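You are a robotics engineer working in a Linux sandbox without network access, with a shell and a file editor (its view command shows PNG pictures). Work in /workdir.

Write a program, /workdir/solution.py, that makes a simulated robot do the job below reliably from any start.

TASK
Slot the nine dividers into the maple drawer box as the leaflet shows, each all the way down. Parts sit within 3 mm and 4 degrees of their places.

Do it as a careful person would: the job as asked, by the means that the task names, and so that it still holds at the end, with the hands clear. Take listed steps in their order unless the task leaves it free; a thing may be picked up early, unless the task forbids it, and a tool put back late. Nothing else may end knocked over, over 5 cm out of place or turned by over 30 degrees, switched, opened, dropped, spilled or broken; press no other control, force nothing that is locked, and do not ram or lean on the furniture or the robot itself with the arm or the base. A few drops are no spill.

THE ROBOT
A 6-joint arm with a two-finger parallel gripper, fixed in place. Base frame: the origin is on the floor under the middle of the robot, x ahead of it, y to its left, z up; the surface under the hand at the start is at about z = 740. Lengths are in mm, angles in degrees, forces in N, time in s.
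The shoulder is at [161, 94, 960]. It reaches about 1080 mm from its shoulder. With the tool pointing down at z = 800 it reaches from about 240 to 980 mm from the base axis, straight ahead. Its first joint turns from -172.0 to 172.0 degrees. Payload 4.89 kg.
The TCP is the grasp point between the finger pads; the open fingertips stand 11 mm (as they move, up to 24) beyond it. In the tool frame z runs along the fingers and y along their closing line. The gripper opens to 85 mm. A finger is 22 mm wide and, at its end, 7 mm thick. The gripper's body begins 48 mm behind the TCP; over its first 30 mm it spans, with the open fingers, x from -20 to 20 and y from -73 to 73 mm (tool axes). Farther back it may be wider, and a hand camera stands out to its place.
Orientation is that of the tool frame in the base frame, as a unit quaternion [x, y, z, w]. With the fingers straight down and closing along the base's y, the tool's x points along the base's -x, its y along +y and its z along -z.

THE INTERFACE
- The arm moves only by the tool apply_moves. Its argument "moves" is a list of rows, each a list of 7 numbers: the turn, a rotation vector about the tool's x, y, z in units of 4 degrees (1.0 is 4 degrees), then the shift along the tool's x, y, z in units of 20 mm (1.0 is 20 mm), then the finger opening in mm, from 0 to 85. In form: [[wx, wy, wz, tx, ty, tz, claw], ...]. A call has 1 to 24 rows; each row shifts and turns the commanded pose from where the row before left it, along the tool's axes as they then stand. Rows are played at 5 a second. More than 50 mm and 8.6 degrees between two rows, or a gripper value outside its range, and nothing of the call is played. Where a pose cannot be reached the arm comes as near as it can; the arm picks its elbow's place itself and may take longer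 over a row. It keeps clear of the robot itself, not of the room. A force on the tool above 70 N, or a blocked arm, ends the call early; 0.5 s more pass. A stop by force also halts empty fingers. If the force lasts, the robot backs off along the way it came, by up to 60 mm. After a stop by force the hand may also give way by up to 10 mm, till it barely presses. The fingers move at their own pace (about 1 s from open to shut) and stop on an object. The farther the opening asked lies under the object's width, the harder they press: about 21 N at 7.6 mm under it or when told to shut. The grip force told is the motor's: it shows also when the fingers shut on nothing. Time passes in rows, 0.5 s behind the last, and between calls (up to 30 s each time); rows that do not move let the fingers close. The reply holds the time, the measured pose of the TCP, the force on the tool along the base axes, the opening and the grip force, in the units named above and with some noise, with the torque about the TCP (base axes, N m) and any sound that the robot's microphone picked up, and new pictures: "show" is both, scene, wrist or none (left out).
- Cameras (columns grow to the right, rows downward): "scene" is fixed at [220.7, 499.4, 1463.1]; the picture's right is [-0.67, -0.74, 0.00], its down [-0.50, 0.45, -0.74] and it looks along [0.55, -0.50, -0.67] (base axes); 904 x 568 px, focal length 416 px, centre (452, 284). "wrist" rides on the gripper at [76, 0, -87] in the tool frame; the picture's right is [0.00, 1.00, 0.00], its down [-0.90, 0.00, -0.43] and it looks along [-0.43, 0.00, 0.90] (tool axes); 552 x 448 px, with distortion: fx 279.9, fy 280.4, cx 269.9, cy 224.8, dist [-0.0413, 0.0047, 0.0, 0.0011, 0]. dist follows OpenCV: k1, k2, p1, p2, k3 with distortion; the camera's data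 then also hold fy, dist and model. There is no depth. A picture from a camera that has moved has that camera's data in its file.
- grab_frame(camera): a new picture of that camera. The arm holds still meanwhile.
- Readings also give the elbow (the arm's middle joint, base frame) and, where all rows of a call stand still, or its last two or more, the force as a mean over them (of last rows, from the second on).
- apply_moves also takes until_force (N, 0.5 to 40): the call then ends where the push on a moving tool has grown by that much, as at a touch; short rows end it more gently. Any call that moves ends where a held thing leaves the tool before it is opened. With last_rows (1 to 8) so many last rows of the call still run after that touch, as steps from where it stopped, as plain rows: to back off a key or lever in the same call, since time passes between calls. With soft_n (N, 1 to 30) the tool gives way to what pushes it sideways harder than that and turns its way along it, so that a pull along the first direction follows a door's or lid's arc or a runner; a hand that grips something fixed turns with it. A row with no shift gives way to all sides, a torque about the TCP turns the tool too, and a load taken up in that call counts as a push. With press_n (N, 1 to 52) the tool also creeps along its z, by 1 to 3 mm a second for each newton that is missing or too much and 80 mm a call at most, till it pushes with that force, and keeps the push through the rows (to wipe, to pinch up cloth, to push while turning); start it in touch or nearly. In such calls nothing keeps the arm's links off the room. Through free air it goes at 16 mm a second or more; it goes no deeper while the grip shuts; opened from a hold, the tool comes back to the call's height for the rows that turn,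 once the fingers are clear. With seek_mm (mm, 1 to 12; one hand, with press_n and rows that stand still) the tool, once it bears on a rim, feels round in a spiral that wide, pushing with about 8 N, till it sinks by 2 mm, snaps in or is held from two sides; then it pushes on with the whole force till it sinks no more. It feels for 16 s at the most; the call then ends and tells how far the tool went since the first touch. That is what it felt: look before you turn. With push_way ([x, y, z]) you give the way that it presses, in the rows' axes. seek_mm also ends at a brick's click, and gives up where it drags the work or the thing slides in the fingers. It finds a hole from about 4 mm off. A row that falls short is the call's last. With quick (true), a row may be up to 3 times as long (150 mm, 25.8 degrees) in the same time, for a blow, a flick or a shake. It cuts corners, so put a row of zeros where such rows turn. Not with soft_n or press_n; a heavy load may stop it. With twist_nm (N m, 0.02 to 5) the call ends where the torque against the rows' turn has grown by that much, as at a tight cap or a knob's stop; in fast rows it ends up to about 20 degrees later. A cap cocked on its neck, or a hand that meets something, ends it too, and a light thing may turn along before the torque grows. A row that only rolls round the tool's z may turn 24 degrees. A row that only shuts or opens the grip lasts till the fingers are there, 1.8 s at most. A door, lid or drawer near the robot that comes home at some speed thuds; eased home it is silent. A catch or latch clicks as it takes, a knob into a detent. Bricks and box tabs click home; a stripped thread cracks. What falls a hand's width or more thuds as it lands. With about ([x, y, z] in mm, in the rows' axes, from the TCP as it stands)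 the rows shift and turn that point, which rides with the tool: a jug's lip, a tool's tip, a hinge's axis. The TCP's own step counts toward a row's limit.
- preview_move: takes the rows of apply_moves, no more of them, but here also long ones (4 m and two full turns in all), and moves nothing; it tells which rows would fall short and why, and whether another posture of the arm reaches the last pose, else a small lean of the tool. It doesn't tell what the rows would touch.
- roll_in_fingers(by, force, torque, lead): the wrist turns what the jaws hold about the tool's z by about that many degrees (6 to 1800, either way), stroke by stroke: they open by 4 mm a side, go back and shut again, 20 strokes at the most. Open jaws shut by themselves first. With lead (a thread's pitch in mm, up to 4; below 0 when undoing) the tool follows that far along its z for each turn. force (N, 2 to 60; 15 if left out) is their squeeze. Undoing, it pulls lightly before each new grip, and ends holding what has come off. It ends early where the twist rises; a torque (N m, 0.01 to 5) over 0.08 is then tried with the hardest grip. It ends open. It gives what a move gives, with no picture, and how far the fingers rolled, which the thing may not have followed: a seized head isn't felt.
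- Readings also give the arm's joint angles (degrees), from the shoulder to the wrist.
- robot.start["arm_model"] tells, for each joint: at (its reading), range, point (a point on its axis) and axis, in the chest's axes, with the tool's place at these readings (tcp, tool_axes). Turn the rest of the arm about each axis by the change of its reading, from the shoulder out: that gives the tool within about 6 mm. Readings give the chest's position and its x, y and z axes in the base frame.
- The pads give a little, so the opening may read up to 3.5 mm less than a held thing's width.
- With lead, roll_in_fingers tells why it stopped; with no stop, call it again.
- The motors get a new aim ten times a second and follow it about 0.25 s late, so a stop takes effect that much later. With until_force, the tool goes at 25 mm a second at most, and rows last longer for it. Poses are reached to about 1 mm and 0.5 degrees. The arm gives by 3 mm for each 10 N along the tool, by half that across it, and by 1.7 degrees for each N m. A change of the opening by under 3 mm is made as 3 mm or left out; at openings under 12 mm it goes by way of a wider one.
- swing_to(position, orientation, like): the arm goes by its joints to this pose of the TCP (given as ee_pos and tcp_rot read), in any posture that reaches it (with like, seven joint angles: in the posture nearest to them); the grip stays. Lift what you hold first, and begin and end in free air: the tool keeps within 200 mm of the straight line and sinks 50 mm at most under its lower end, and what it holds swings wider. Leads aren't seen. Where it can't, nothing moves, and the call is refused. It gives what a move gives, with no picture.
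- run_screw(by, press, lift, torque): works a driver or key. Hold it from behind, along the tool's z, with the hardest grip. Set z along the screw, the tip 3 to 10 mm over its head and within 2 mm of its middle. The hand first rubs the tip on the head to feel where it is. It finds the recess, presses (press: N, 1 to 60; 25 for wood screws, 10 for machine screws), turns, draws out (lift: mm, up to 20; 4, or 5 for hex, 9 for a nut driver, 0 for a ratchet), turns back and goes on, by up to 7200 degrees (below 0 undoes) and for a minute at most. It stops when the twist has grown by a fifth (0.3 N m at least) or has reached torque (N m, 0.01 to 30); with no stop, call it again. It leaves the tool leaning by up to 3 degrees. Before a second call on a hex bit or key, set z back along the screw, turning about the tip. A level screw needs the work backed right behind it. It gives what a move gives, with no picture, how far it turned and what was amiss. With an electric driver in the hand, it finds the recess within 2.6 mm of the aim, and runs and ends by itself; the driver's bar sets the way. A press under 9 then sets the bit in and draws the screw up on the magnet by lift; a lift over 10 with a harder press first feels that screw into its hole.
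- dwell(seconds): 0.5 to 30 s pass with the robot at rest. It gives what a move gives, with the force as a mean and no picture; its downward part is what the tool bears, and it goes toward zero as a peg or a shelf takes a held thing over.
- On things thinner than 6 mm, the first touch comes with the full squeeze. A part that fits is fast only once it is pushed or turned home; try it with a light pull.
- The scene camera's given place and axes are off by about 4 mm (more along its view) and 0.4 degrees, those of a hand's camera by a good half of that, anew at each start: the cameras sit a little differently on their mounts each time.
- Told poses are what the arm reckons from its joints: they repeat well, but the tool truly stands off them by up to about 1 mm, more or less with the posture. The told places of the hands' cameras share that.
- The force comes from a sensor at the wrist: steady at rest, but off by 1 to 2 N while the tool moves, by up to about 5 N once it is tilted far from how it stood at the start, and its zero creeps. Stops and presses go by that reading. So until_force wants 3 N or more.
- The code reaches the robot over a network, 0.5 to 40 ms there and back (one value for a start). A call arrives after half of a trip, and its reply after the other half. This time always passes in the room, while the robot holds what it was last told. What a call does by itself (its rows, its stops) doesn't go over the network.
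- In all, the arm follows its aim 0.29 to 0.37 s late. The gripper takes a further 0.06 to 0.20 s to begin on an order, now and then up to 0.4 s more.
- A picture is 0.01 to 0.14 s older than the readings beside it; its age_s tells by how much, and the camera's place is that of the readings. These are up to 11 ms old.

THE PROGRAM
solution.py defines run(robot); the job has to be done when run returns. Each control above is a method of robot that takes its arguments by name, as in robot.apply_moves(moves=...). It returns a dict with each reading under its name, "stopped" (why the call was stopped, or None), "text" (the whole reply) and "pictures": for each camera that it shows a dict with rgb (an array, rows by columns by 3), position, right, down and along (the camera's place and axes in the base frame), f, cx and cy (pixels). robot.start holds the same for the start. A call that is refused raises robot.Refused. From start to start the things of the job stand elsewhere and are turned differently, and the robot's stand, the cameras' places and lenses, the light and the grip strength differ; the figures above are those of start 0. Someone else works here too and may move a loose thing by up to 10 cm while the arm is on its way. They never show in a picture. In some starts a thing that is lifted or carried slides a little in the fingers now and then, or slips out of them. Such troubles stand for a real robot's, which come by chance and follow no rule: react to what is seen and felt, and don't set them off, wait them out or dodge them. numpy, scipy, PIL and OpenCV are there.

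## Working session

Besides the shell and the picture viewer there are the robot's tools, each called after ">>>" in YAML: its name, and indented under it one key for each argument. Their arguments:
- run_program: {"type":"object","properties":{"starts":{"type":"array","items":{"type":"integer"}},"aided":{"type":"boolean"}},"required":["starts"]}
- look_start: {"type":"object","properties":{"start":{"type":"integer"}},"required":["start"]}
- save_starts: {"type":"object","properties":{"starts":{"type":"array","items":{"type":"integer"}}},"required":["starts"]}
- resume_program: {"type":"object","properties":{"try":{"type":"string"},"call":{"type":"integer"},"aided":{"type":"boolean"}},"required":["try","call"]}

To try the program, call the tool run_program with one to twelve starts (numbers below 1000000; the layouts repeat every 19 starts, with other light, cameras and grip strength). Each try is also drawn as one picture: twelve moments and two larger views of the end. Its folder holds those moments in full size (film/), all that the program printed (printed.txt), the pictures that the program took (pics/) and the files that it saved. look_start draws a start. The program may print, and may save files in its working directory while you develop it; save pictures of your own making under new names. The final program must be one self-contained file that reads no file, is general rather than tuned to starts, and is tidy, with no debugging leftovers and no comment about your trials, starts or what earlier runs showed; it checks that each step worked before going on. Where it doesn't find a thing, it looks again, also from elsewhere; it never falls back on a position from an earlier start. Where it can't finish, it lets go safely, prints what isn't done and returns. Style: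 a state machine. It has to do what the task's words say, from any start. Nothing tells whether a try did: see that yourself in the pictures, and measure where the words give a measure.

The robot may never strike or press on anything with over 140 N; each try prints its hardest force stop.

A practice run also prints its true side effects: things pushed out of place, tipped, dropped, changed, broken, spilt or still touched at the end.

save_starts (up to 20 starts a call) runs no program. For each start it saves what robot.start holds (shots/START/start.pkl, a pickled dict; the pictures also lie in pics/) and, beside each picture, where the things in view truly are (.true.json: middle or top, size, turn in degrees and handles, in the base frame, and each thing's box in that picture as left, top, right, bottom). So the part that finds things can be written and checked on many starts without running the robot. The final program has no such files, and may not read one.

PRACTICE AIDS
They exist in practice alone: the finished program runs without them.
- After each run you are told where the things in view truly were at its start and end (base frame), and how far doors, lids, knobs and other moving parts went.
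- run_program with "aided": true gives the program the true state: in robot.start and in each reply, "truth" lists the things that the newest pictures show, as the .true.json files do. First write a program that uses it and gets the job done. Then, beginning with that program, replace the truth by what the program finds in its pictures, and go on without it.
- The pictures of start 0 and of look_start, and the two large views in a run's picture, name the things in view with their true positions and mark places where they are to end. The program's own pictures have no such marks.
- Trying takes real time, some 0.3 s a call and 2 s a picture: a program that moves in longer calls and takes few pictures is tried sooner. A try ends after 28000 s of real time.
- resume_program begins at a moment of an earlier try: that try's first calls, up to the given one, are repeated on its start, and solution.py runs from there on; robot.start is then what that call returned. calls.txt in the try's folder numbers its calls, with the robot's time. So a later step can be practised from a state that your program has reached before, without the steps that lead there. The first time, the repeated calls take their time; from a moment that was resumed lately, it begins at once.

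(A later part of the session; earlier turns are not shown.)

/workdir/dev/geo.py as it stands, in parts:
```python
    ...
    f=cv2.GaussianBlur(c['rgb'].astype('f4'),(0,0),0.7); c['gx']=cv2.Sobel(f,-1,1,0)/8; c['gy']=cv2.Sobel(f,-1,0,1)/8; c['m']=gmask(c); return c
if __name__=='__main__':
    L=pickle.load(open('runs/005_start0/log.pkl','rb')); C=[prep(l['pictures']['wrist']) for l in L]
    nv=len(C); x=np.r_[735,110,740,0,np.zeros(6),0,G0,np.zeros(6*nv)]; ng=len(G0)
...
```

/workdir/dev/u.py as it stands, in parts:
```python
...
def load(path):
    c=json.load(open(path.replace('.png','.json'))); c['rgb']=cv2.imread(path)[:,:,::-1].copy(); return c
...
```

```bash
cd /workdir && cat solution.py
```

```text
import numpy as np, pickle
from scipy.spatial.transform import Rotation as Ro
np.set_printoptions(precision=2,suppress=True,linewidth=160)
D=Ro.from_quat([0,1,0,0])
def T(yaw,pitch=0): return Ro.from_euler('z',yaw,degrees=True)*D*Ro.from_euler('y',pitch,degrees=True)
A=np.array
def run(robot):
    st={'r':robot.start,'p':A(robot.start['ee_pos']),'yaw':0.,'pitch':0.}
    st['R']=Ro.from_quat(robot.start['tcp_rot'])
    log=[]; out=[]
    def P(*a): out.append(' '.join(map(str,a)))
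    def goto(p,yaw,g,pitch=0,step=45,tail=2,**kw):
        p=A(p,float); p0=st['p']; y0=st['yaw']; t0=st['pitch']
        n=int(max(1,np.ceil(np.linalg.norm(p-p0)/step),np.ceil(np.hypot(yaw-y0,pitch-t0)/8)))
        rows=[];Rc=st['R']
        for i in range(1,n+1):
            Rn=T(y0+(yaw-y0)*i/n,t0+(pitch-t0)*i/n)
            rows.append([*((Rc.inv()*Rn).as_rotvec(degrees=True)/4),*(Rc.inv().apply((p-p0)/n)/20),g]); Rc=Rn
        if not kw: rows+=[[0,0,0,0,0,0,g]]*tail
        st.update(p=p,yaw=yaw,pitch=pitch,R=Rc)
        for i in range(0,len(rows),24):
            r=st['r']=robot.apply_moves(moves=[[float(v) for v in r] for r in rows[i:i+24]],**kw)
            if r['stopped']:
                d=(p-p0)/max(1e-6,np.linalg.norm(p-p0)); st['p']=p0+d*((A(r['ee_pos'])-p0)@d); break
        e=(Ro.from_quat(r['tcp_rot'])*Rc.inv()).as_rotvec(degrees=True)
        extra=[l for l in r['text'].split('\n') if l.split(':')[0] not in('time_s','ee_pos','tcp_rot','ft_force','moment','grip_width','grip_force','joint angles','elbow','chest position','chest axes','mean force','joints allow a turn about the tool\'s z of')]
        P(r['time_s'],p,yaw,'err',A(r['ee_pos'])-p,e,'F',r['ft_force'],r['moment'],r['grip_width'],r['grip_force'],[x[:100] for x in extra])
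        if any('heard' in x or 'left' in x or 'reach' in x for x in extra): print('##',out[-1])
        return r
    def snap(tag,cam='wrist'):
        r=robot.grab_frame(camera=cam); log.append({**st['r'],'pictures':r['pictures'],'truth':r['truth'],'tag':tag}); return r['truth']
    def near(tr,name,p):
        c=[t for t in tr if t['name'].startswith(name)]
        return min(c,key=lambda t:np.linalg.norm(A(t['centre'])-p)) if c else None
    def job():
        goto([720,110,1100],0,0)
        tr=snap('over')
        B=np.round((A(near(tr,'maple',0)['centre'])+[0,28,0])/5)*5; B[2]=0
        goto(B+[0,0,1000],0,0); snap('cal')
        goto(B+[0,0,950],80,0); snap('cal')
        goto(B+[0,0,950],-80,0); snap('cal')
        plan=[('long',[-173,0],-90,[-41.5,0],-90,0),('long',[-209,0],90,[41.5,0],-90,0),('full',[-35,290],0,[0,145],0,0),
              ('medium',[-35,340],0,[-34.5,60],0,15),('medium',[-35,390],180,[34.5,-145],0,-15),
              ('short',[-105,-355],0,[-76.5,-30],0,0),('short',[-105,-410],0,[-76.5,-110],0,0),
              ('short',[45,-355],-180,[76.5,12],0,0),('short',[45,-410],-180,[76.5,-70],0,0)]
        for k,(name,src,y0,dst,y1,off) in enumerate(plan):
            P('=====',k,name)
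            s=B+[*src,773]
            goto([s[0],s[1],930],y0,24); tr=snap(f'look{k}')
            t=near(tr,name,s)
            if np.linalg.norm(A(t['centre'])-s)>1.5: print('## ELSEWHERE',s,t)
            s=A(t['centre'])
            ax=lambda y:A([np.cos(np.radians(y)),np.sin(np.radians(y)),0])
            g=s+ax(y0)*off
            goto([g[0],g[1],850],y0,22); tr=snap(f'pre{k}')
            t=near(tr,name,s)
            if np.linalg.norm(A(t['centre'])-s)>1.5:
                print('## MOVED',t); s=A(t['centre']); g=s+ax(y0)*off; goto([g[0],g[1],850],y0,22)
            goto([g[0],g[1],s[2]+18],y0,22)
            r=goto(st['p'],y0,0,tail=5)
            along=(A(r['ee_pos'])-s)@ax(y0)
            def hand(tag):
                tr=snap(f'{tag}{k}'); t=near(tr,name,st['p']); r=st['r']
                e=Ro.from_quat(r['tcp_rot']).inv().apply(A(t['centre'])-r['ee_pos'])-[off,0,18]
                if np.abs(e).max()>1.8 or t['tilt']: print('## HAND',k,tag,e,t,r['grip_width'],r['time_s'])
                return np.abs(e).max()<1.8 and not t['tilt']
            r=goto([g[0],g[1],885],y0,0)
            if r['stopped'] or r['grip_width']<3: robot.dwell(seconds=1); hand('lost'); snap('lost','scene'); return
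            ok=hand('lift')
            d=B+[*dst,0]+ax(y1)*along
            r=goto([d[0],d[1],885],y1,0)
            if r['stopped'] or r['grip_width']<3: robot.dwell(seconds=1); hand('lost'); snap('lost','scene'); return
            r=goto([d[0],d[1],866],y1,0)
            c=d-(A(r['ee_pos'])-st['p']); r=goto([c[0],c[1],863],y1,0,tail=4)
            ok=hand('hover'); snap(f'hovers{k}','scene')
            if not ok: return
            F0=A(r['ft_force'])
            for z in [855,852,849]:
                r=goto([c[0],c[1],z],y1,0,tail=4); F=A(r['ft_force'])-F0; F[2]=0
                if np.linalg.norm(F)>1.8:
                    c=c+F/np.linalg.norm(F)*0.8; print('## shift',k,F); r=goto([c[0],c[1],z],y1,0,tail=4)
            r=goto([c[0],c[1],793],y1,0,step=6,until_force=10)
            tr=snap(f'in{k}'); t=near(tr,name,st['p']-[0,0,18])
            if t['centre'][2]>781 or t['tilt']: print('## STUCK',k,t); return
            goto(st['p'],y1,20,tail=4)
            goto([d[0],d[1],930],y1,20)
            tr=snap(f'done{k}')
        goto(B+[0,0,1050],0,0); snap('end'); print('## ALL')
    job()
    pickle.dump(log,open('log.pkl','wb'))
    open('full.txt','w').write('\n'.join(out))
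```

View /workdir/start0/pics/000_scene.png

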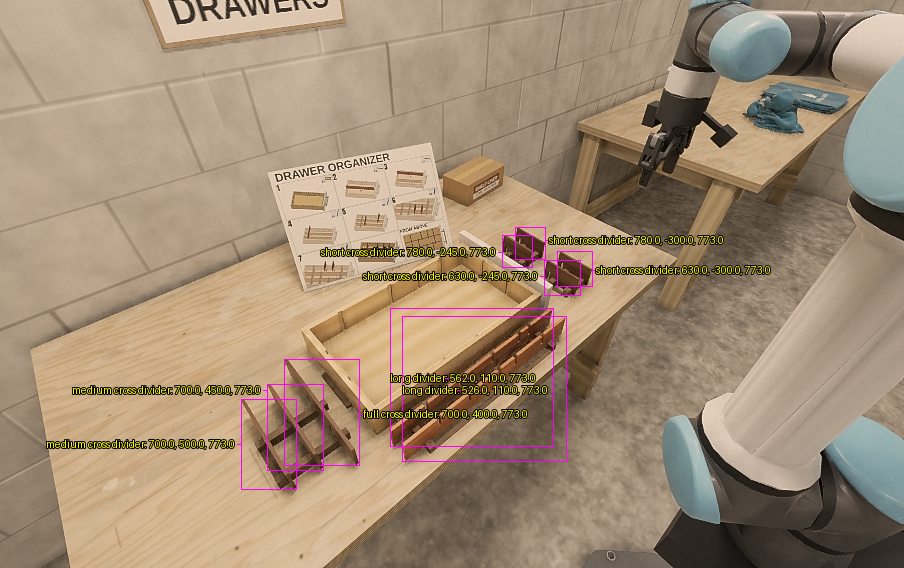

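View /workdir/start0/pics/000_wrist.png

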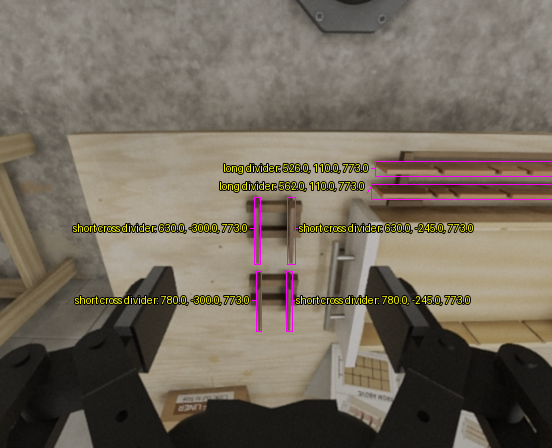

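```bash
cd /workdir && cat > dev/mont.py <<'E'
import sys; sys.path.insert(0,'dev')
from u import *
def mont(ims,cols=3):
    h=max(i.shape[0] for i in ims); w=max(i.shape[1] for i in ims)
    rows=(len(ims)+cols-1)//cols
    M=np.zeros((rows*h,cols*w,3),np.uint8)
    for k,i in enumerate(ims): M[k//cols*h:k//cols*h+i.shape[0],k%cols*w:k%cols*w+i.shape[1]]=i
    return M
if __name__=='__main__':
    L=pickle.load(open(sys.argv[1]+'/log.pkl','rb')); ims=[]
    for t in sys.argv[3:]:
        for l in L:
            if l['tag']==t:
                im=list(l['pictures'].values())[0]['rgb'][:,:,::-1].copy(); cv2.putText(im,t,(5,20),0,.6,(0,0,255),2); ims.append(im)
    cv2.imwrite(sys.argv[2],mont(ims))
E
python3 dev/mont.py runs/008_start0 v/m1.png over cal look0 pre0 hover0 done0 look2
python3 dev/mont.py runs/008_start0 v/m2.png pre2 hover2 pre4 hover4 done4 pre7 hover7 done7 end
python3 - <<'E'
import pickle
L=pickle.load(open('/workdir/runs/008_start0/log.pkl','rb'))
l=L[5]; print({k:v for k,v in l.items() if k not in('pictures','truth')}); print({k:v for k,v in l['pictures']['wrist'].items() if k!='rgb'}); print(l['truth'][:3])
s=pickle.load(open('/workdir/shots/0/start.pkl','rb')); print(s.keys()); print(s['arm_model']); print({k:v for k,v in s['pictures']['scene'].items() if k!='rgb'})
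E
```

```text
{'stopped': None, 'text': "time_s: 16.6\nee_pos: [561.4, 110.6, 850.8]\ntcp_rot: [0.707, 0.707, -0.001, -0.002]\nft_force: [0.4, 0.0, 0.4]\nmean force: [1.2, -0.15, -0.55]\nmoment: [-0.02, 0.03, 0.01]\ngrip_width: 20.7\ngrip_force: 0.1\njoint angles: [-2.8, 16.0, 0.0, 118.6, 134.4, 89.9, 87.3]\nelbow: [178.2, 1.2, 1367.9]\njoints allow a turn about the tool's z of: [80.0, -260.0]\nchest position: [0.0, -0.1, 959.9]\nchest axes: [[1.0, 0.0, 0.0], [0.0, 1.0, 0.0], [0.0, 0.0, 1.0]]", 'time_s': 16.6, 'ee_pos': [561.4, 110.6, 850.8], 'tcp_rot': [0.707, 0.707, -0.001, -0.002], 'ft_force': [0.4, 0.0, 0.4], 'mean force': [1.2, -0.15, -0.55], 'moment': [-0.02, 0.03, 0.01], 'grip_width': 20.7, 'grip_force': 0.1, 'joint angles': [-2.8, 16.0, 0.0, 118.6, 134.4, 89.9, 87.3], 'elbow': [178.2, 1.2, 1367.9], "joints allow a turn about the tool's z of": [80.0, -260.0], 'chest position': [0.0, -0.1, 959.9], 'chest axes': [[1.0, 0.0, 0.0], [0.0, 1.0, 0.0], [0.0, 0.0, 1.0]], 'tag': 'pre0'}
{'position': array([561.5, 186.5, 938.1]), 'right': array([ 1.    , -0.0011, -0.0053]), 'down': array([ 0.0012, -0.9037,  0.4282]), 'along': array([-0.0052, -0.4282, -0.9037]), 'f': 279.9, 'cx': 269.9, 'cy': 224.8, 'fy': 280.4, 'dist': array([-0.0413,  0.0047,  0.    ,  0.0011,  0.    ]), 'model': 'radial', 'age_s': 0.023}
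[{'name': 'long divider', 'centre': [562.0, 110.0, 773.0], 'size': [446.0, 6.0, 56.0], 'yaw': -90.0, 'tilt': 0, 'foot_top_z': [745.0, 801.0]}, {'name': 'long divider', 'centre': [526.0, 110.0, 773.0], 'size': [446.0, 6.0, 56.0], 'yaw': 90.0, 'tilt': 0, 'foot_top_z': [745.0, 801.0]}, {'name': 'full cross divider', 'centre': [700.0, 400.0, 773.0], 'size': [250.0, 6.0, 56.0], 'yaw': 0.0, 'tilt': 0, 'foot_top_z': [745.0, 801.0]}]
dict_keys(['stopped', 'text', 'time_s', 'ee_pos', 'tcp_rot', 'ft_force', 'moment', 'grip_width', 'grip_force', 'joint angles', 'elbow', 'chest position', 'chest axes', 'pictures', 'arm_model'])
{'at': [-47.16, 2.03, 0.0, 94.44, 96.42, 89.99, -47.1], 'range': [[-170.0, 170.0], [-95.0, 112.0], [0.0, 0.0], [2.0, 164.0], [-66.0, 273.0], [-170.0, 170.0], [-175.0, 175.0]], 'point': [[60.0, 0.0, 0.0], [161.2, 93.8, 0.0], [161.2, 93.8, 0.0], [75.4, -6.3, 424.7], [340.2, -291.9, 380.6], [433.3, -205.5, 380.6], [501.3, -278.8, 280.5]], 'axis': [[0.0, 0.0, 1.0], [0.7332, 0.68, 0.0], [0.0, 0.0, 0.0], [0.7332, 0.68, 0.0], [-0.7332, -0.68, 0.0], [-0.68, 0.7332, 0.0009], [-0.0005, 0.0008, -1.0]], 'slides': [False, False, False, False, False, False, False], 'tcp': [501.2, -278.6, 138.4], 'tool_axes': [[-1.0, 0.0011, 0.0005], [0.0011, 1.0, 0.0008], [-0.0005, 0.0008, -1.0]]}
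{'position': array([ 220.7,  499.4, 1463.1]), 'right': array([-0.6693, -0.743 ,  0.    ]), 'down': array([-0.4978,  0.4484, -0.7424]), 'along': array([ 0.5516, -0.4969, -0.67  ]), 'f': 415.8, 'cx': 452.0, 'cy': 284.0, 'age_s': 0.034}
```

View /workdir/v/m1.png

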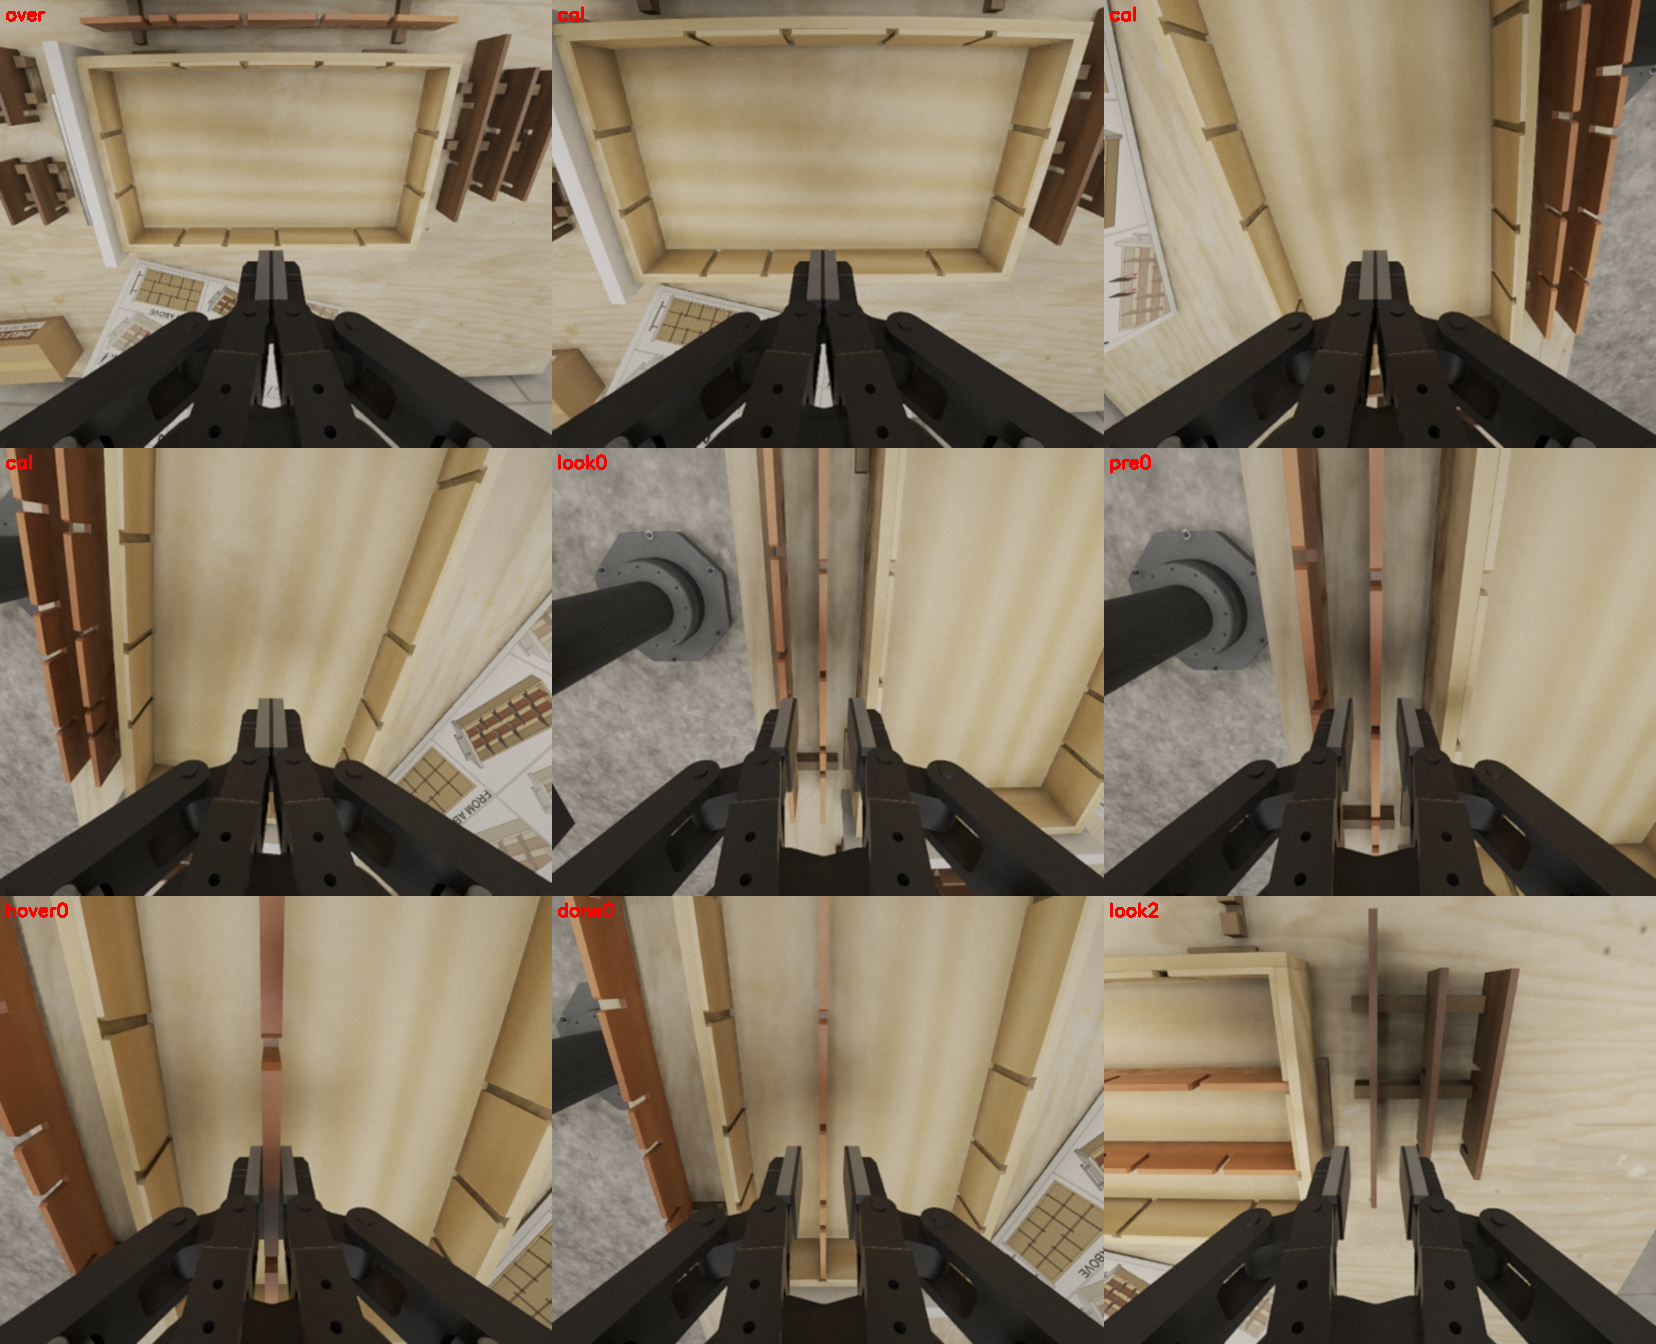

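View /workdir/v/m2.png

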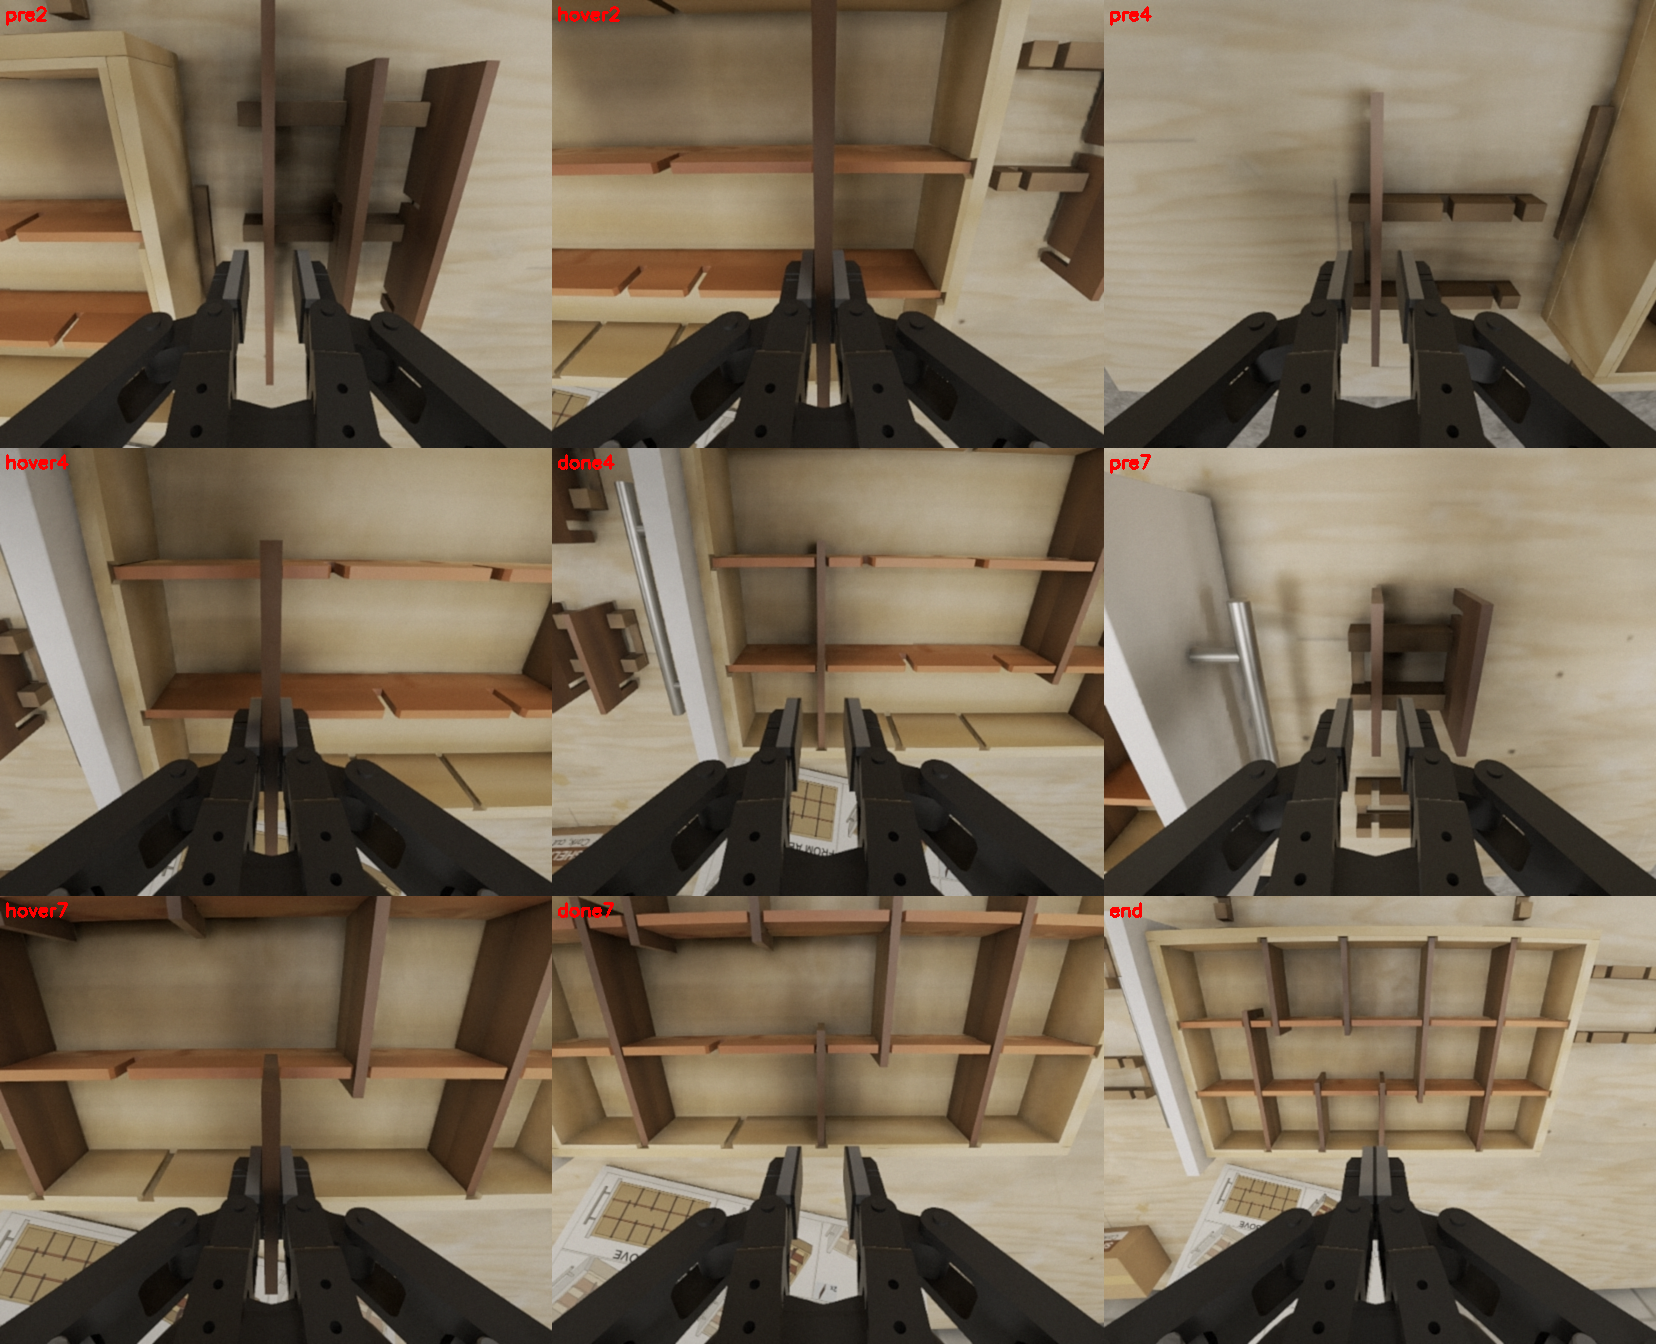

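```bash
mkdir -p /workdir/dev/parts && cd /workdir && cp solution.py dev/aided_hack.py && cat > dev/parts/10_geometry.py <<'E'
"""Slot nine dividers into a drawer box, guided by the hand camera and the wrist force.

Lengths are in mm and angles in degrees.  A pose is a 4 x 4 matrix.  The drawer's frame
stands on the table under the middle of its inside: x across it, y along it away from the
white front, z up.  A divider's frame is at its middle: x along it, y through it, z to its
top edge.
"""
import itertools
from dataclasses import dataclass

import cv2
import numpy as np
from numpy.linalg import inv, norm
from scipy import ndimage
from scipy.spatial.transform import Rotation

# ------------------------------------------------------------------ the kit and its leaflet

TABLE_Z = 740.0
INSIDE = (122.0, 220.0)          # half sizes of the drawer's inside
WALL, FLOOR, RIM = 13.0, 12.0, 72.0
FRONT = ((-148.0, -251.0, 0.0), (148.0, -233.0, 98.0))
HANDLE = ((-85.0, -291.0, 40.0), (85.0, -251.0, 62.0))
GROOVE = 7.0
SIDE_GROOVES = {-1: (145, 60, -30, -112), 1: (145, 12, -70, -145)}
END_GROOVES = (-42, 42)
THICK, HEIGHT, NOTCH = 6.0, 56.0, 7.0

# name: length, places of the notches, edge that they open to (1 top, -1 bottom)
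KINDS = {
    "first long": (446.0, (-145, -112, -30, 60, 145), 1),
    "second long": (446.0, (-145, -70, 12, 60, 145), 1),
    "full": (250.0, (-42, 42), -1),
    "medium": (181.0, (-7.5, 76.5), -1),
    "short": (97.0, (34.5,), -1),
}

# the leaflet's steps in their order: kind, x, y and turn in the drawer's frame
LEAFLET = (
    ("first long", -42.0, 0, 90), ("second long", 42.0, 0, 90), ("full", 0.0, 145, 0),
    ("medium", -34.5, 60, 0), ("medium", 34.5, -145, 180),
    ("short", -76.5, -30, 0), ("short", -76.5, -112, 0),
    ("short", 76.5, 12, 180), ("short", 76.5, -70, 180),
)

# ------------------------------------------------------------------------- poses and shapes

X, Y, Z = np.eye(3)


def pose(place=(0, 0, 0), turn=(0, 0, 0)):
    """The pose with this place and this rotation vector."""
    matrix = np.eye(4)
    matrix[:3, :3] = cv2.Rodrigues(np.radians(np.asarray(turn, float)))[0]
    matrix[:3, 3] = place
    return matrix


def frame(place, x, z):
    """The pose with this z axis, and its x axis as near to x as can be."""
    z = unit(z)
    y = unit(np.cross(z, x))
    matrix = pose(place)
    matrix[:3, :3] = np.column_stack([np.cross(y, z), y, z])
    return matrix


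def unit(vectors):
    return vectors / np.maximum(norm(vectors, axis=-1, keepdims=True), 1e-9)


def carry(matrix, points):
    return np.asarray(points, float) @ matrix[:3, :3].T + matrix[:3, 3]


def turn_of(matrix):
    return Rotation.from_matrix(matrix[:3, :3]).as_rotvec(degrees=True)


def offset(a, b):
    """Shift and turn from pose a to pose b, in a's axes."""
    step = inv(a) @ b
    return np.r_[step[:3, 3], turn_of(step)]


def nudged(matrix, step):
    return matrix @ pose(step[:3], step[3:])


def raised(matrix, height):
    return pose(Z * height) @ matrix


def grid(low, high, pitch):
    """Points that fill a block, at most a pitch apart."""
    axes = [np.linspace(a, b, int(np.ceil((b - a) / pitch)) + 1) for a, b in zip(low, high)]
    return np.stack(np.meshgrid(*axes, indexing="ij"), -1).reshape(-1, 3)


class Shape:
    """Blocks that fill a thing, and points on the edges by which it is recognised.

    An edge is given by its ends and, for both faces that meet there, normal and width.
    """

    def __init__(self, blocks, edges, pitch):
        self.blocks = np.array(blocks, float)
        rows = []
        for start, end, (normal_a, width_a), (normal_b, width_b) in edges:
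            run = np.subtract(end, start)
            count = max(3, int(norm(run) / pitch))
            margin = min(0.25, 2.5 / norm(run))
            for share in np.linspace(margin, 1 - margin, count):
                rows.append(np.r_[start + share * run, unit(run), normal_a, normal_b,
                                  width_a, width_b])
        rows = np.array(rows)
        self.points, self.tangents = rows[:, :3], rows[:, 3:6]
        self.normals, self.widths = rows[:, 6:12].reshape(-1, 2, 3), rows[:, 12:]
        self.low, self.high = self.blocks[:, 0].min(0), self.blocks[:, 1].max(0)


def spans(low, high, gaps, width):
    """The stretches from low to high that remain between gaps of this width."""
    cuts = [low, *(g + s * width / 2 for g in sorted(gaps) for s in (-1, 1)), high]
    return list(zip(cuts[::2], cuts[1::2]))


def drawer_shape():
    (hx, hy), deep = INSIDE, RIM - FLOOR
    ox, oy = hx + WALL, hy + WALL
    blocks = [((-ox, -oy, 0), (ox, oy, FLOOR)), FRONT, HANDLE,
              ((-ox, -oy, 0), (-hx, oy, RIM)), ((hx, -oy, 0), (ox, oy, RIM)),
              ((-ox, -oy, 0), (ox, -hy, RIM)), ((-ox, hy, 0), (ox, oy, RIM))]
    edges = []
    for side in (-1, 1):
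        for out, run, half, reach, grooves in ((side * X, Y, hx, hy, SIDE_GROOVES[side]),
                                               (side * Y, X, hy, hx, END_GROOVES)):
            foot, lip = out * half + Z * FLOOR, out * half + Z * RIM
            for a, b in spans(-reach, reach, grooves, GROOVE + 6):
                edges.append((lip + a * run, lip + b * run, (Z, WALL), (-out, deep)))
                edges.append((foot + a * run, foot + b * run, (Z, 200), (-out, deep)))
            for groove, way in itertools.product(grooves, (-1, 1)):
                at = foot + run * (groove + way * GROOVE / 2)
                edges.append((at + Z * 6, at + Z * (deep - 6), (-out, GROOVE), (-out, GROOVE)))
            if out[1] >= 0:
                lip = lip + out * WALL
                edges.append((lip - reach * run, lip + reach * run, (Z, WALL), (out, RIM)))
    (x0, y0, _), (x1, y1, top) = FRONT
    for y, out in ((y0, -Y), (y1, Y)):
        edges.append((np.r_[x0, y, top], np.r_[x1, y, top], (Z, y1 - y0), (out, top - RIM)))
    return Shape(blocks, edges, 5.0)


def divider_shape(length, notches=(), opens=1):
    hx, hy, hz = length / 2, THICK / 2, HEIGHT / 2
    up = opens * Z
    teeth = spans(-hx, hx, notches, NOTCH)
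    blocks = [((-hx, -hy, min(0, -opens * hz)), (hx, hy, max(0, -opens * hz)))]
    blocks += [((a, -hy, min(0, opens * hz)), (b, hy, max(0, opens * hz))) for a, b in teeth]
    outline = [(-hx * X - hz * up, hx * X - hz * up, -up)]
    outline += [(a * X + hz * up, b * X + hz * up, up) for a, b in teeth]
    outline += [(s * hx * X - hz * Z, s * hx * X + hz * Z, s * X) for s in (-1, 1)]
    edges = [(X * s * hx + Z * hz - Y * hy, X * s * hx + Z * hz + Y * hy,
              (Z, length), (s * X, HEIGHT)) for s in (-1, 1)]
    for notch, s in itertools.product(notches, (-1, 1)):
        root = X * (notch + s * NOTCH / 2)
        outline.append((root, root + (hz - 2) * up, -s * X))
    for (start, end, out), s in itertools.product(outline, (-1, 1)):
        edges.append((start + s * hy * Y, end + s * hy * Y, (out, THICK), (s * Y, HEIGHT)))
    return Shape(blocks, edges, 2.5)


DRAWER = drawer_shape()
SHAPES = {kind: divider_shape(*data) for kind, data in KINDS.items()}
BLANKS = {length: divider_shape(length) for length, _, _ in KINDS.values()}


@dataclass(eq=False)
class Thing:
    shape: Shape
    pose: np.ndarray
    kind: str = ""

    def first_hit(self, eye, rays):
        """How far each ray from the eye goes till it meets the thing, in ray lengths."""
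        start = carry(inv(self.pose), eye)
        rates = 1 / (rays @ self.pose[:3, :3] + 1e-12)
        nearest = np.full(rays.shape[:-1], np.inf)
        for low, high in self.shape.blocks:
            a, b = (low - start) * rates, (high - start) * rates
            enter, leave = np.minimum(a, b).max(-1), np.maximum(a, b).min(-1)
            nearest = np.where((enter < leave) & (leave > 0), np.minimum(nearest, enter), nearest)
        return nearest

    def distance(self, points):
        """How far each point lies from the thing."""
        local = carry(inv(self.pose), points)[..., None, :]
        low, high = self.shape.blocks[:, 0], self.shape.blocks[:, 1]
        return norm(np.maximum(np.maximum(low - local, local - high), 0), axis=-1).min(-1)


E
cat > dev/parts/20_view.py <<'E'
# ----------------------------------------------------------------------------------- seeing

RED = 0.08      # a divider's wood is at least this much redder than the picture as a whole


class View:
    """One picture with its camera.  The opening is given for pictures of the hand camera."""

    def __init__(self, picture, opening=None):
        self.told = frame(picture["position"], picture["right"], np.array(picture["along"]))
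        self.pose = self.told
        self.focal = np.array([picture["f"], picture.get("fy", picture["f"])])
        self.centre = np.array([picture["cx"], picture["cy"]])
        self.dist = np.array(picture.get("dist", np.zeros(5)), float)
        rgb = np.asarray(picture["rgb"], np.float32)
        self.size = np.array(rgb.shape[1::-1])
        self.logs = np.log(cv2.GaussianBlur(rgb, (0, 0), 0.7) + 8)
        self.colours = cv2.GaussianBlur(rgb, (0, 0), 0.7)
        self.free = self.beside_fingers(opening)
        red_green, green_blue = np.moveaxis(-np.diff(self.logs), -1, 0)
        redness, yellowness = red_green - 0.6 * green_blue, green_blue - red_green
        bright = self.free & (self.colours[..., 1] >= np.median(self.colours[..., 1][self.free]))
        self.redness = redness - np.median(redness[bright])
        self.yellowness = yellowness - np.median(yellowness[bright])

    def beside_fingers(self, opening):
        """The mask of what the gripper leaves free."""
        free = np.zeros(self.size[::-1], np.uint8)
        free[3:-3, 3:-3] = 1
        if opening is not None:
            wide, gap = 35 + 1.15 * opening, 2 + 1.15 * opening
            half = np.array([(gap, 12), (wide, 12), (wide + 12, 70), (wide + 70, 72),
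                             (300, 165), (300, 240), (0, 240), (0, 160), (gap * 0.8, 160)])
            if opening < 12:
                half = np.vstack([half[:-3], [(0, 240), (0, 12)]])
            for side in (-1, 1):
                cv2.fillPoly(free, [np.int32(self.centre + half * (side, 1))], 0)
        return free > 0

    @property
    def eye(self):
        return self.pose[:3, 3]

    def project(self, points):
        local = (points - self.eye) @ self.pose[:3, :3]
        depth = np.maximum(local[..., 2], 0.3 * norm(local, axis=-1) + 1e-6)
        x, y = local[..., 0] / depth, local[..., 1] / depth
        k1, k2, p1, p2, k3 = self.dist
        r = x * x + y * y
        scale = 1 + r * (k1 + r * (k2 + r * k3))
        bent = np.stack([x * scale + 2 * p1 * x * y + p2 * (r + 2 * x * x),
                         y * scale + 2 * p2 * x * y + p1 * (r + 2 * y * y)], -1)
        return np.where(local[..., 2:] > 0, bent * self.focal + self.centre, -1e3)

    def sample(self, image, pixels, method=cv2.INTER_LINEAR):
        """The image's values at these pixels, given as an array of any shape."""
        flat = pixels.reshape(-1, 2).astype(np.float32)
        padded = np.zeros((len(flat) // 1024 + 1, 1024, 2), np.float32)
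        padded.reshape(-1, 2)[:len(flat)] = flat
        values = cv2.remap(image.astype(np.float32, copy=False), padded, None, method)
        values = values.reshape(-1, *image.shape[2:])[:len(flat)]
        return values.reshape(pixels.shape[:-1] + image.shape[2:])

    def shows(self, points, things=()):
        """Which points are in the picture, and hidden neither by the gripper nor by things."""
        shown = self.sample(self.free, self.project(points), cv2.INTER_NEAREST) > 0
        for thing in things:
            rays = points[shown] - self.eye
            shown[shown] = thing.first_hit(self.eye, rays) > 1 - 1.5 / norm(rays, axis=-1)
        return shown

    def match(self, thing, reach, others=(), by_outline=False):
        """Look for the thing's edges up to reach pixels from where they should be.

        Gives for each point in view its number, how many pixels off the edge lies (nan if
        none is there), and how a shift of the point moves it across the edge.
        """
        shape, axes = thing.shape, thing.pose[:3, :3]
        points, tangents = carry(thing.pose, shape.points), shape.tangents @ axes.T
        normals, rays = shape.normals @ axes.T, self.eye - points
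        facing = np.einsum("nkj,nj->nk", normals, unit(np.cross(np.cross(tangents, rays), tangents)))
        spread = facing * shape.widths * self.focal[0] / norm(rays, axis=1)[:, None]
        outline = (spread.max(1) > 0) & (spread.min(1) <= 0)
        usable = outline if by_outline else outline | (spread.min(1) > 3.5)
        usable = usable & (np.abs((unit(rays) * tangents).sum(1)) < 0.97)
        usable[usable] = self.shows(points[usable], [thing, *others])
        index = np.flatnonzero(usable)
        points = points[index]
        pixels = self.project(points)
        along = unit(self.project(points + 0.1 * tangents[index]) - pixels)
        across = along[:, ::-1] * (-1, 1)
        slopes = np.stack([((self.project(points + 0.1 * axis) - pixels) * across).sum(1) / 0.1
                           for axis in (X, Y, Z)], 1)
        outward = np.where((slopes * normals[index].sum(1)).sum(1) < 0, -1, 1)[:, None]
        across, slopes = across * outward, slopes * outward

        steps = np.arange(-reach - 0.75, reach + 0.76, 0.25)
        line = pixels[:, None] + steps[:, None] * across[:, None]
        image = np.clip(self.redness, 0, 2 * RED) if by_outline else self.colours
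        profile = sum(self.sample(image, line + side * along[:, None], cv2.INTER_CUBIC)
                      for side in (-0.8, 0, 0.8)) / 3
        change = profile[:, 4:] - profile[:, :-4]
        strength = -change * 100 if by_outline else norm(change, axis=2)
        before, middle, after = strength[:, :-2], strength[:, 1:-1], strength[:, 2:]
        steps = steps[3:-3]
        peaks = middle * ((middle >= before) & (middle >= after))
        best = np.argmax(peaks * np.exp(-0.5 * (steps / reach) ** 2), 1)
        at = np.arange(len(index)), best
        bend = np.minimum(before[at] - 2 * middle[at] + after[at], -1e-6)
        found = steps[best] + 0.25 * np.clip(0.5 * (before[at] - after[at]) / bend, -1, 1)
        return index, np.where(peaks[at] > 3.5, found, np.nan), slopes


def levers(axes_pose, points, slopes):
    """How a shift and turn of this pose moves points that ride on it across their edges."""
    slopes = slopes @ axes_pose[:3, :3]
    return np.hstack([slopes, np.radians(np.cross(carry(inv(axes_pose), points), slopes))])


def solve(rows, misses, drift, leeway, scale):
    """The step that best takes up the misses, ignoring outliers, within the leeway."""
    step = np.zeros(len(leeway))
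    firmness = 1 / np.square(leeway)
    for width in scale * np.array([3, 2, 1, 1, 1]):
        weighted = rows.T / (1 + ((misses - rows @ step) / width) ** 2)
        step = np.linalg.solve(weighted @ rows + np.diag(firmness),
                               weighted @ misses - firmness * drift)
    return step


def fit(thing, views, leeway, reaches, others=(), by_outline=False):
    """The thing, moved so that its edges lie on those in the views."""
    fitted = Thing(thing.shape, thing.pose, thing.kind)
    for reach in reaches:
        rows, misses = [], []
        for view in views:
            index, found, slopes = view.match(fitted, reach, others, by_outline)
            good = np.isfinite(found)
            points = carry(fitted.pose, thing.shape.points[index[good]])
            rows.append(levers(fitted.pose, points, slopes[good]))
            misses.append(found[good])
        step = solve(np.vstack(rows), np.concatenate(misses), offset(thing.pose, fitted.pose),
                     np.array(leeway, float), reach / 5)
        fitted.pose = nudged(fitted.pose, step)
    return fitted


def support(thing, views, others=(), by_outline=False):
    """The share of the thing's edge points in view that lie on an edge, and their count."""
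    found = np.concatenate([view.match(thing, 2, others, by_outline)[1] for view in views])
    return (np.abs(found) < 0.8).sum() / max(len(found), 1), len(found)


E
cat > dev/lib.py <<'E'
import glob,sys,pickle,json,time
sys.path.insert(0,'/workdir/dev')
for _f in sorted(glob.glob('/workdir/dev/parts/*.py')): exec(compile(open(_f).read(),_f,'exec'))
np.set_printoptions(precision=2,suppress=True,linewidth=170)
from mont import mont
def bgr(p): return np.ascontiguousarray(p['rgb'][:,:,::-1])
def truth_box(tr):
    t=[t for t in tr if t['name'].startswith('maple')][0]
    return pose([t['centre'][0],t['centre'][1]+28,740])
def draw(view,things,s=2,reach=2,others=(),by_outline=False):
    im=cv2.resize(np.clip(view.colours[:,:,::-1],0,255).astype(np.uint8),None,fx=s,fy=s,interpolation=cv2.INTER_CUBIC)
    for t in things:
        i,f,sl=view.match(t,reach,[o for o in list(things)+list(others) if o is not t],by_outline)
        px=(view.project(carry(t.pose,t.shape.points[i]))+.5)*s-.5
        for p,e in zip(px,f): cv2.circle(im,(int(round(p[0])),int(round(p[1]))),1 if s>1 else 0,(0,255,0) if abs(e)<.8 else (0,0,255) if np.isfinite(e) else (255,0,0),-1)
    return im
E
cat > dev/t1.py <<'E'
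from lib import *
L=pickle.load(open('runs/008_start0/log.pkl','rb'))
ims=[]
for tag in ['cal','pre2','hover4']:
    l=[l for l in L if l['tag']==tag][0]
    v=View(l['pictures']['wrist'],l['grip_width'])
    im=bgr(l['pictures']['wrist']); im[~v.free]=im[~v.free]//2+np.uint8([100,0,0]); ims.append(im)
s=pickle.load(open('shots/0/start.pkl','rb')); v=View(s['pictures']['wrist'],85); im=bgr(s['pictures']['wrist']); im[~v.free]=im[~v.free]//2+np.uint8([100,0,0]); ims.append(im)
l=[l for l in L if l['tag']=='cal'][0]; v=View(l['pictures']['wrist'],0)
t=time.time(); b=fit(Thing(DRAWER,pose([735,110,740])),[v],[10,10,10,1,1,3],[6,4,3,2]); print(time.time()-t,offset(pose([735,110,740]),b.pose),support(b,[v]))
ims.append(draw(v,[b],1))
ims.append(np.uint8(np.clip(v.redness*600+60,0,255))[...,None].repeat(3,2))
cv2.imwrite('v/t.png',mont(ims))
E
PYTHONPATH=dev python3 dev/t1.py
```

```text
Traceback (most recent call last):
  File "/workdir/dev/t1.py", line 1, in <module>
    from lib import *
  File "/workdir/dev/lib.py", line 3, in <module>
    for _f in sorted(glob.glob('/workdir/dev/parts/*.py')): exec(compile(open(_f).read(),_f,'exec'))
                                                            ~~~~^^^^^^^^^^^^^^^^^^^^^^^^^^^^^^^^^^^^
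  File "/workdir/dev/parts/10_geometry.py", line 11, in <module>
    import cv2
ModuleNotFoundError: No module named 'cv2'
```

View /workdir/v/t.png

```text
The path /workdir/v/t.png does not exist. Please provide a valid path.
```

```bash
cd /workdir && echo $PYTHONPATH; python3 dev/t1.py
```

```text
0.0238797664642334 [ 0.19  0.32 -3.18  0.03  0.05 -0.05] (np.float64(0.9570917759237187), 839)
```

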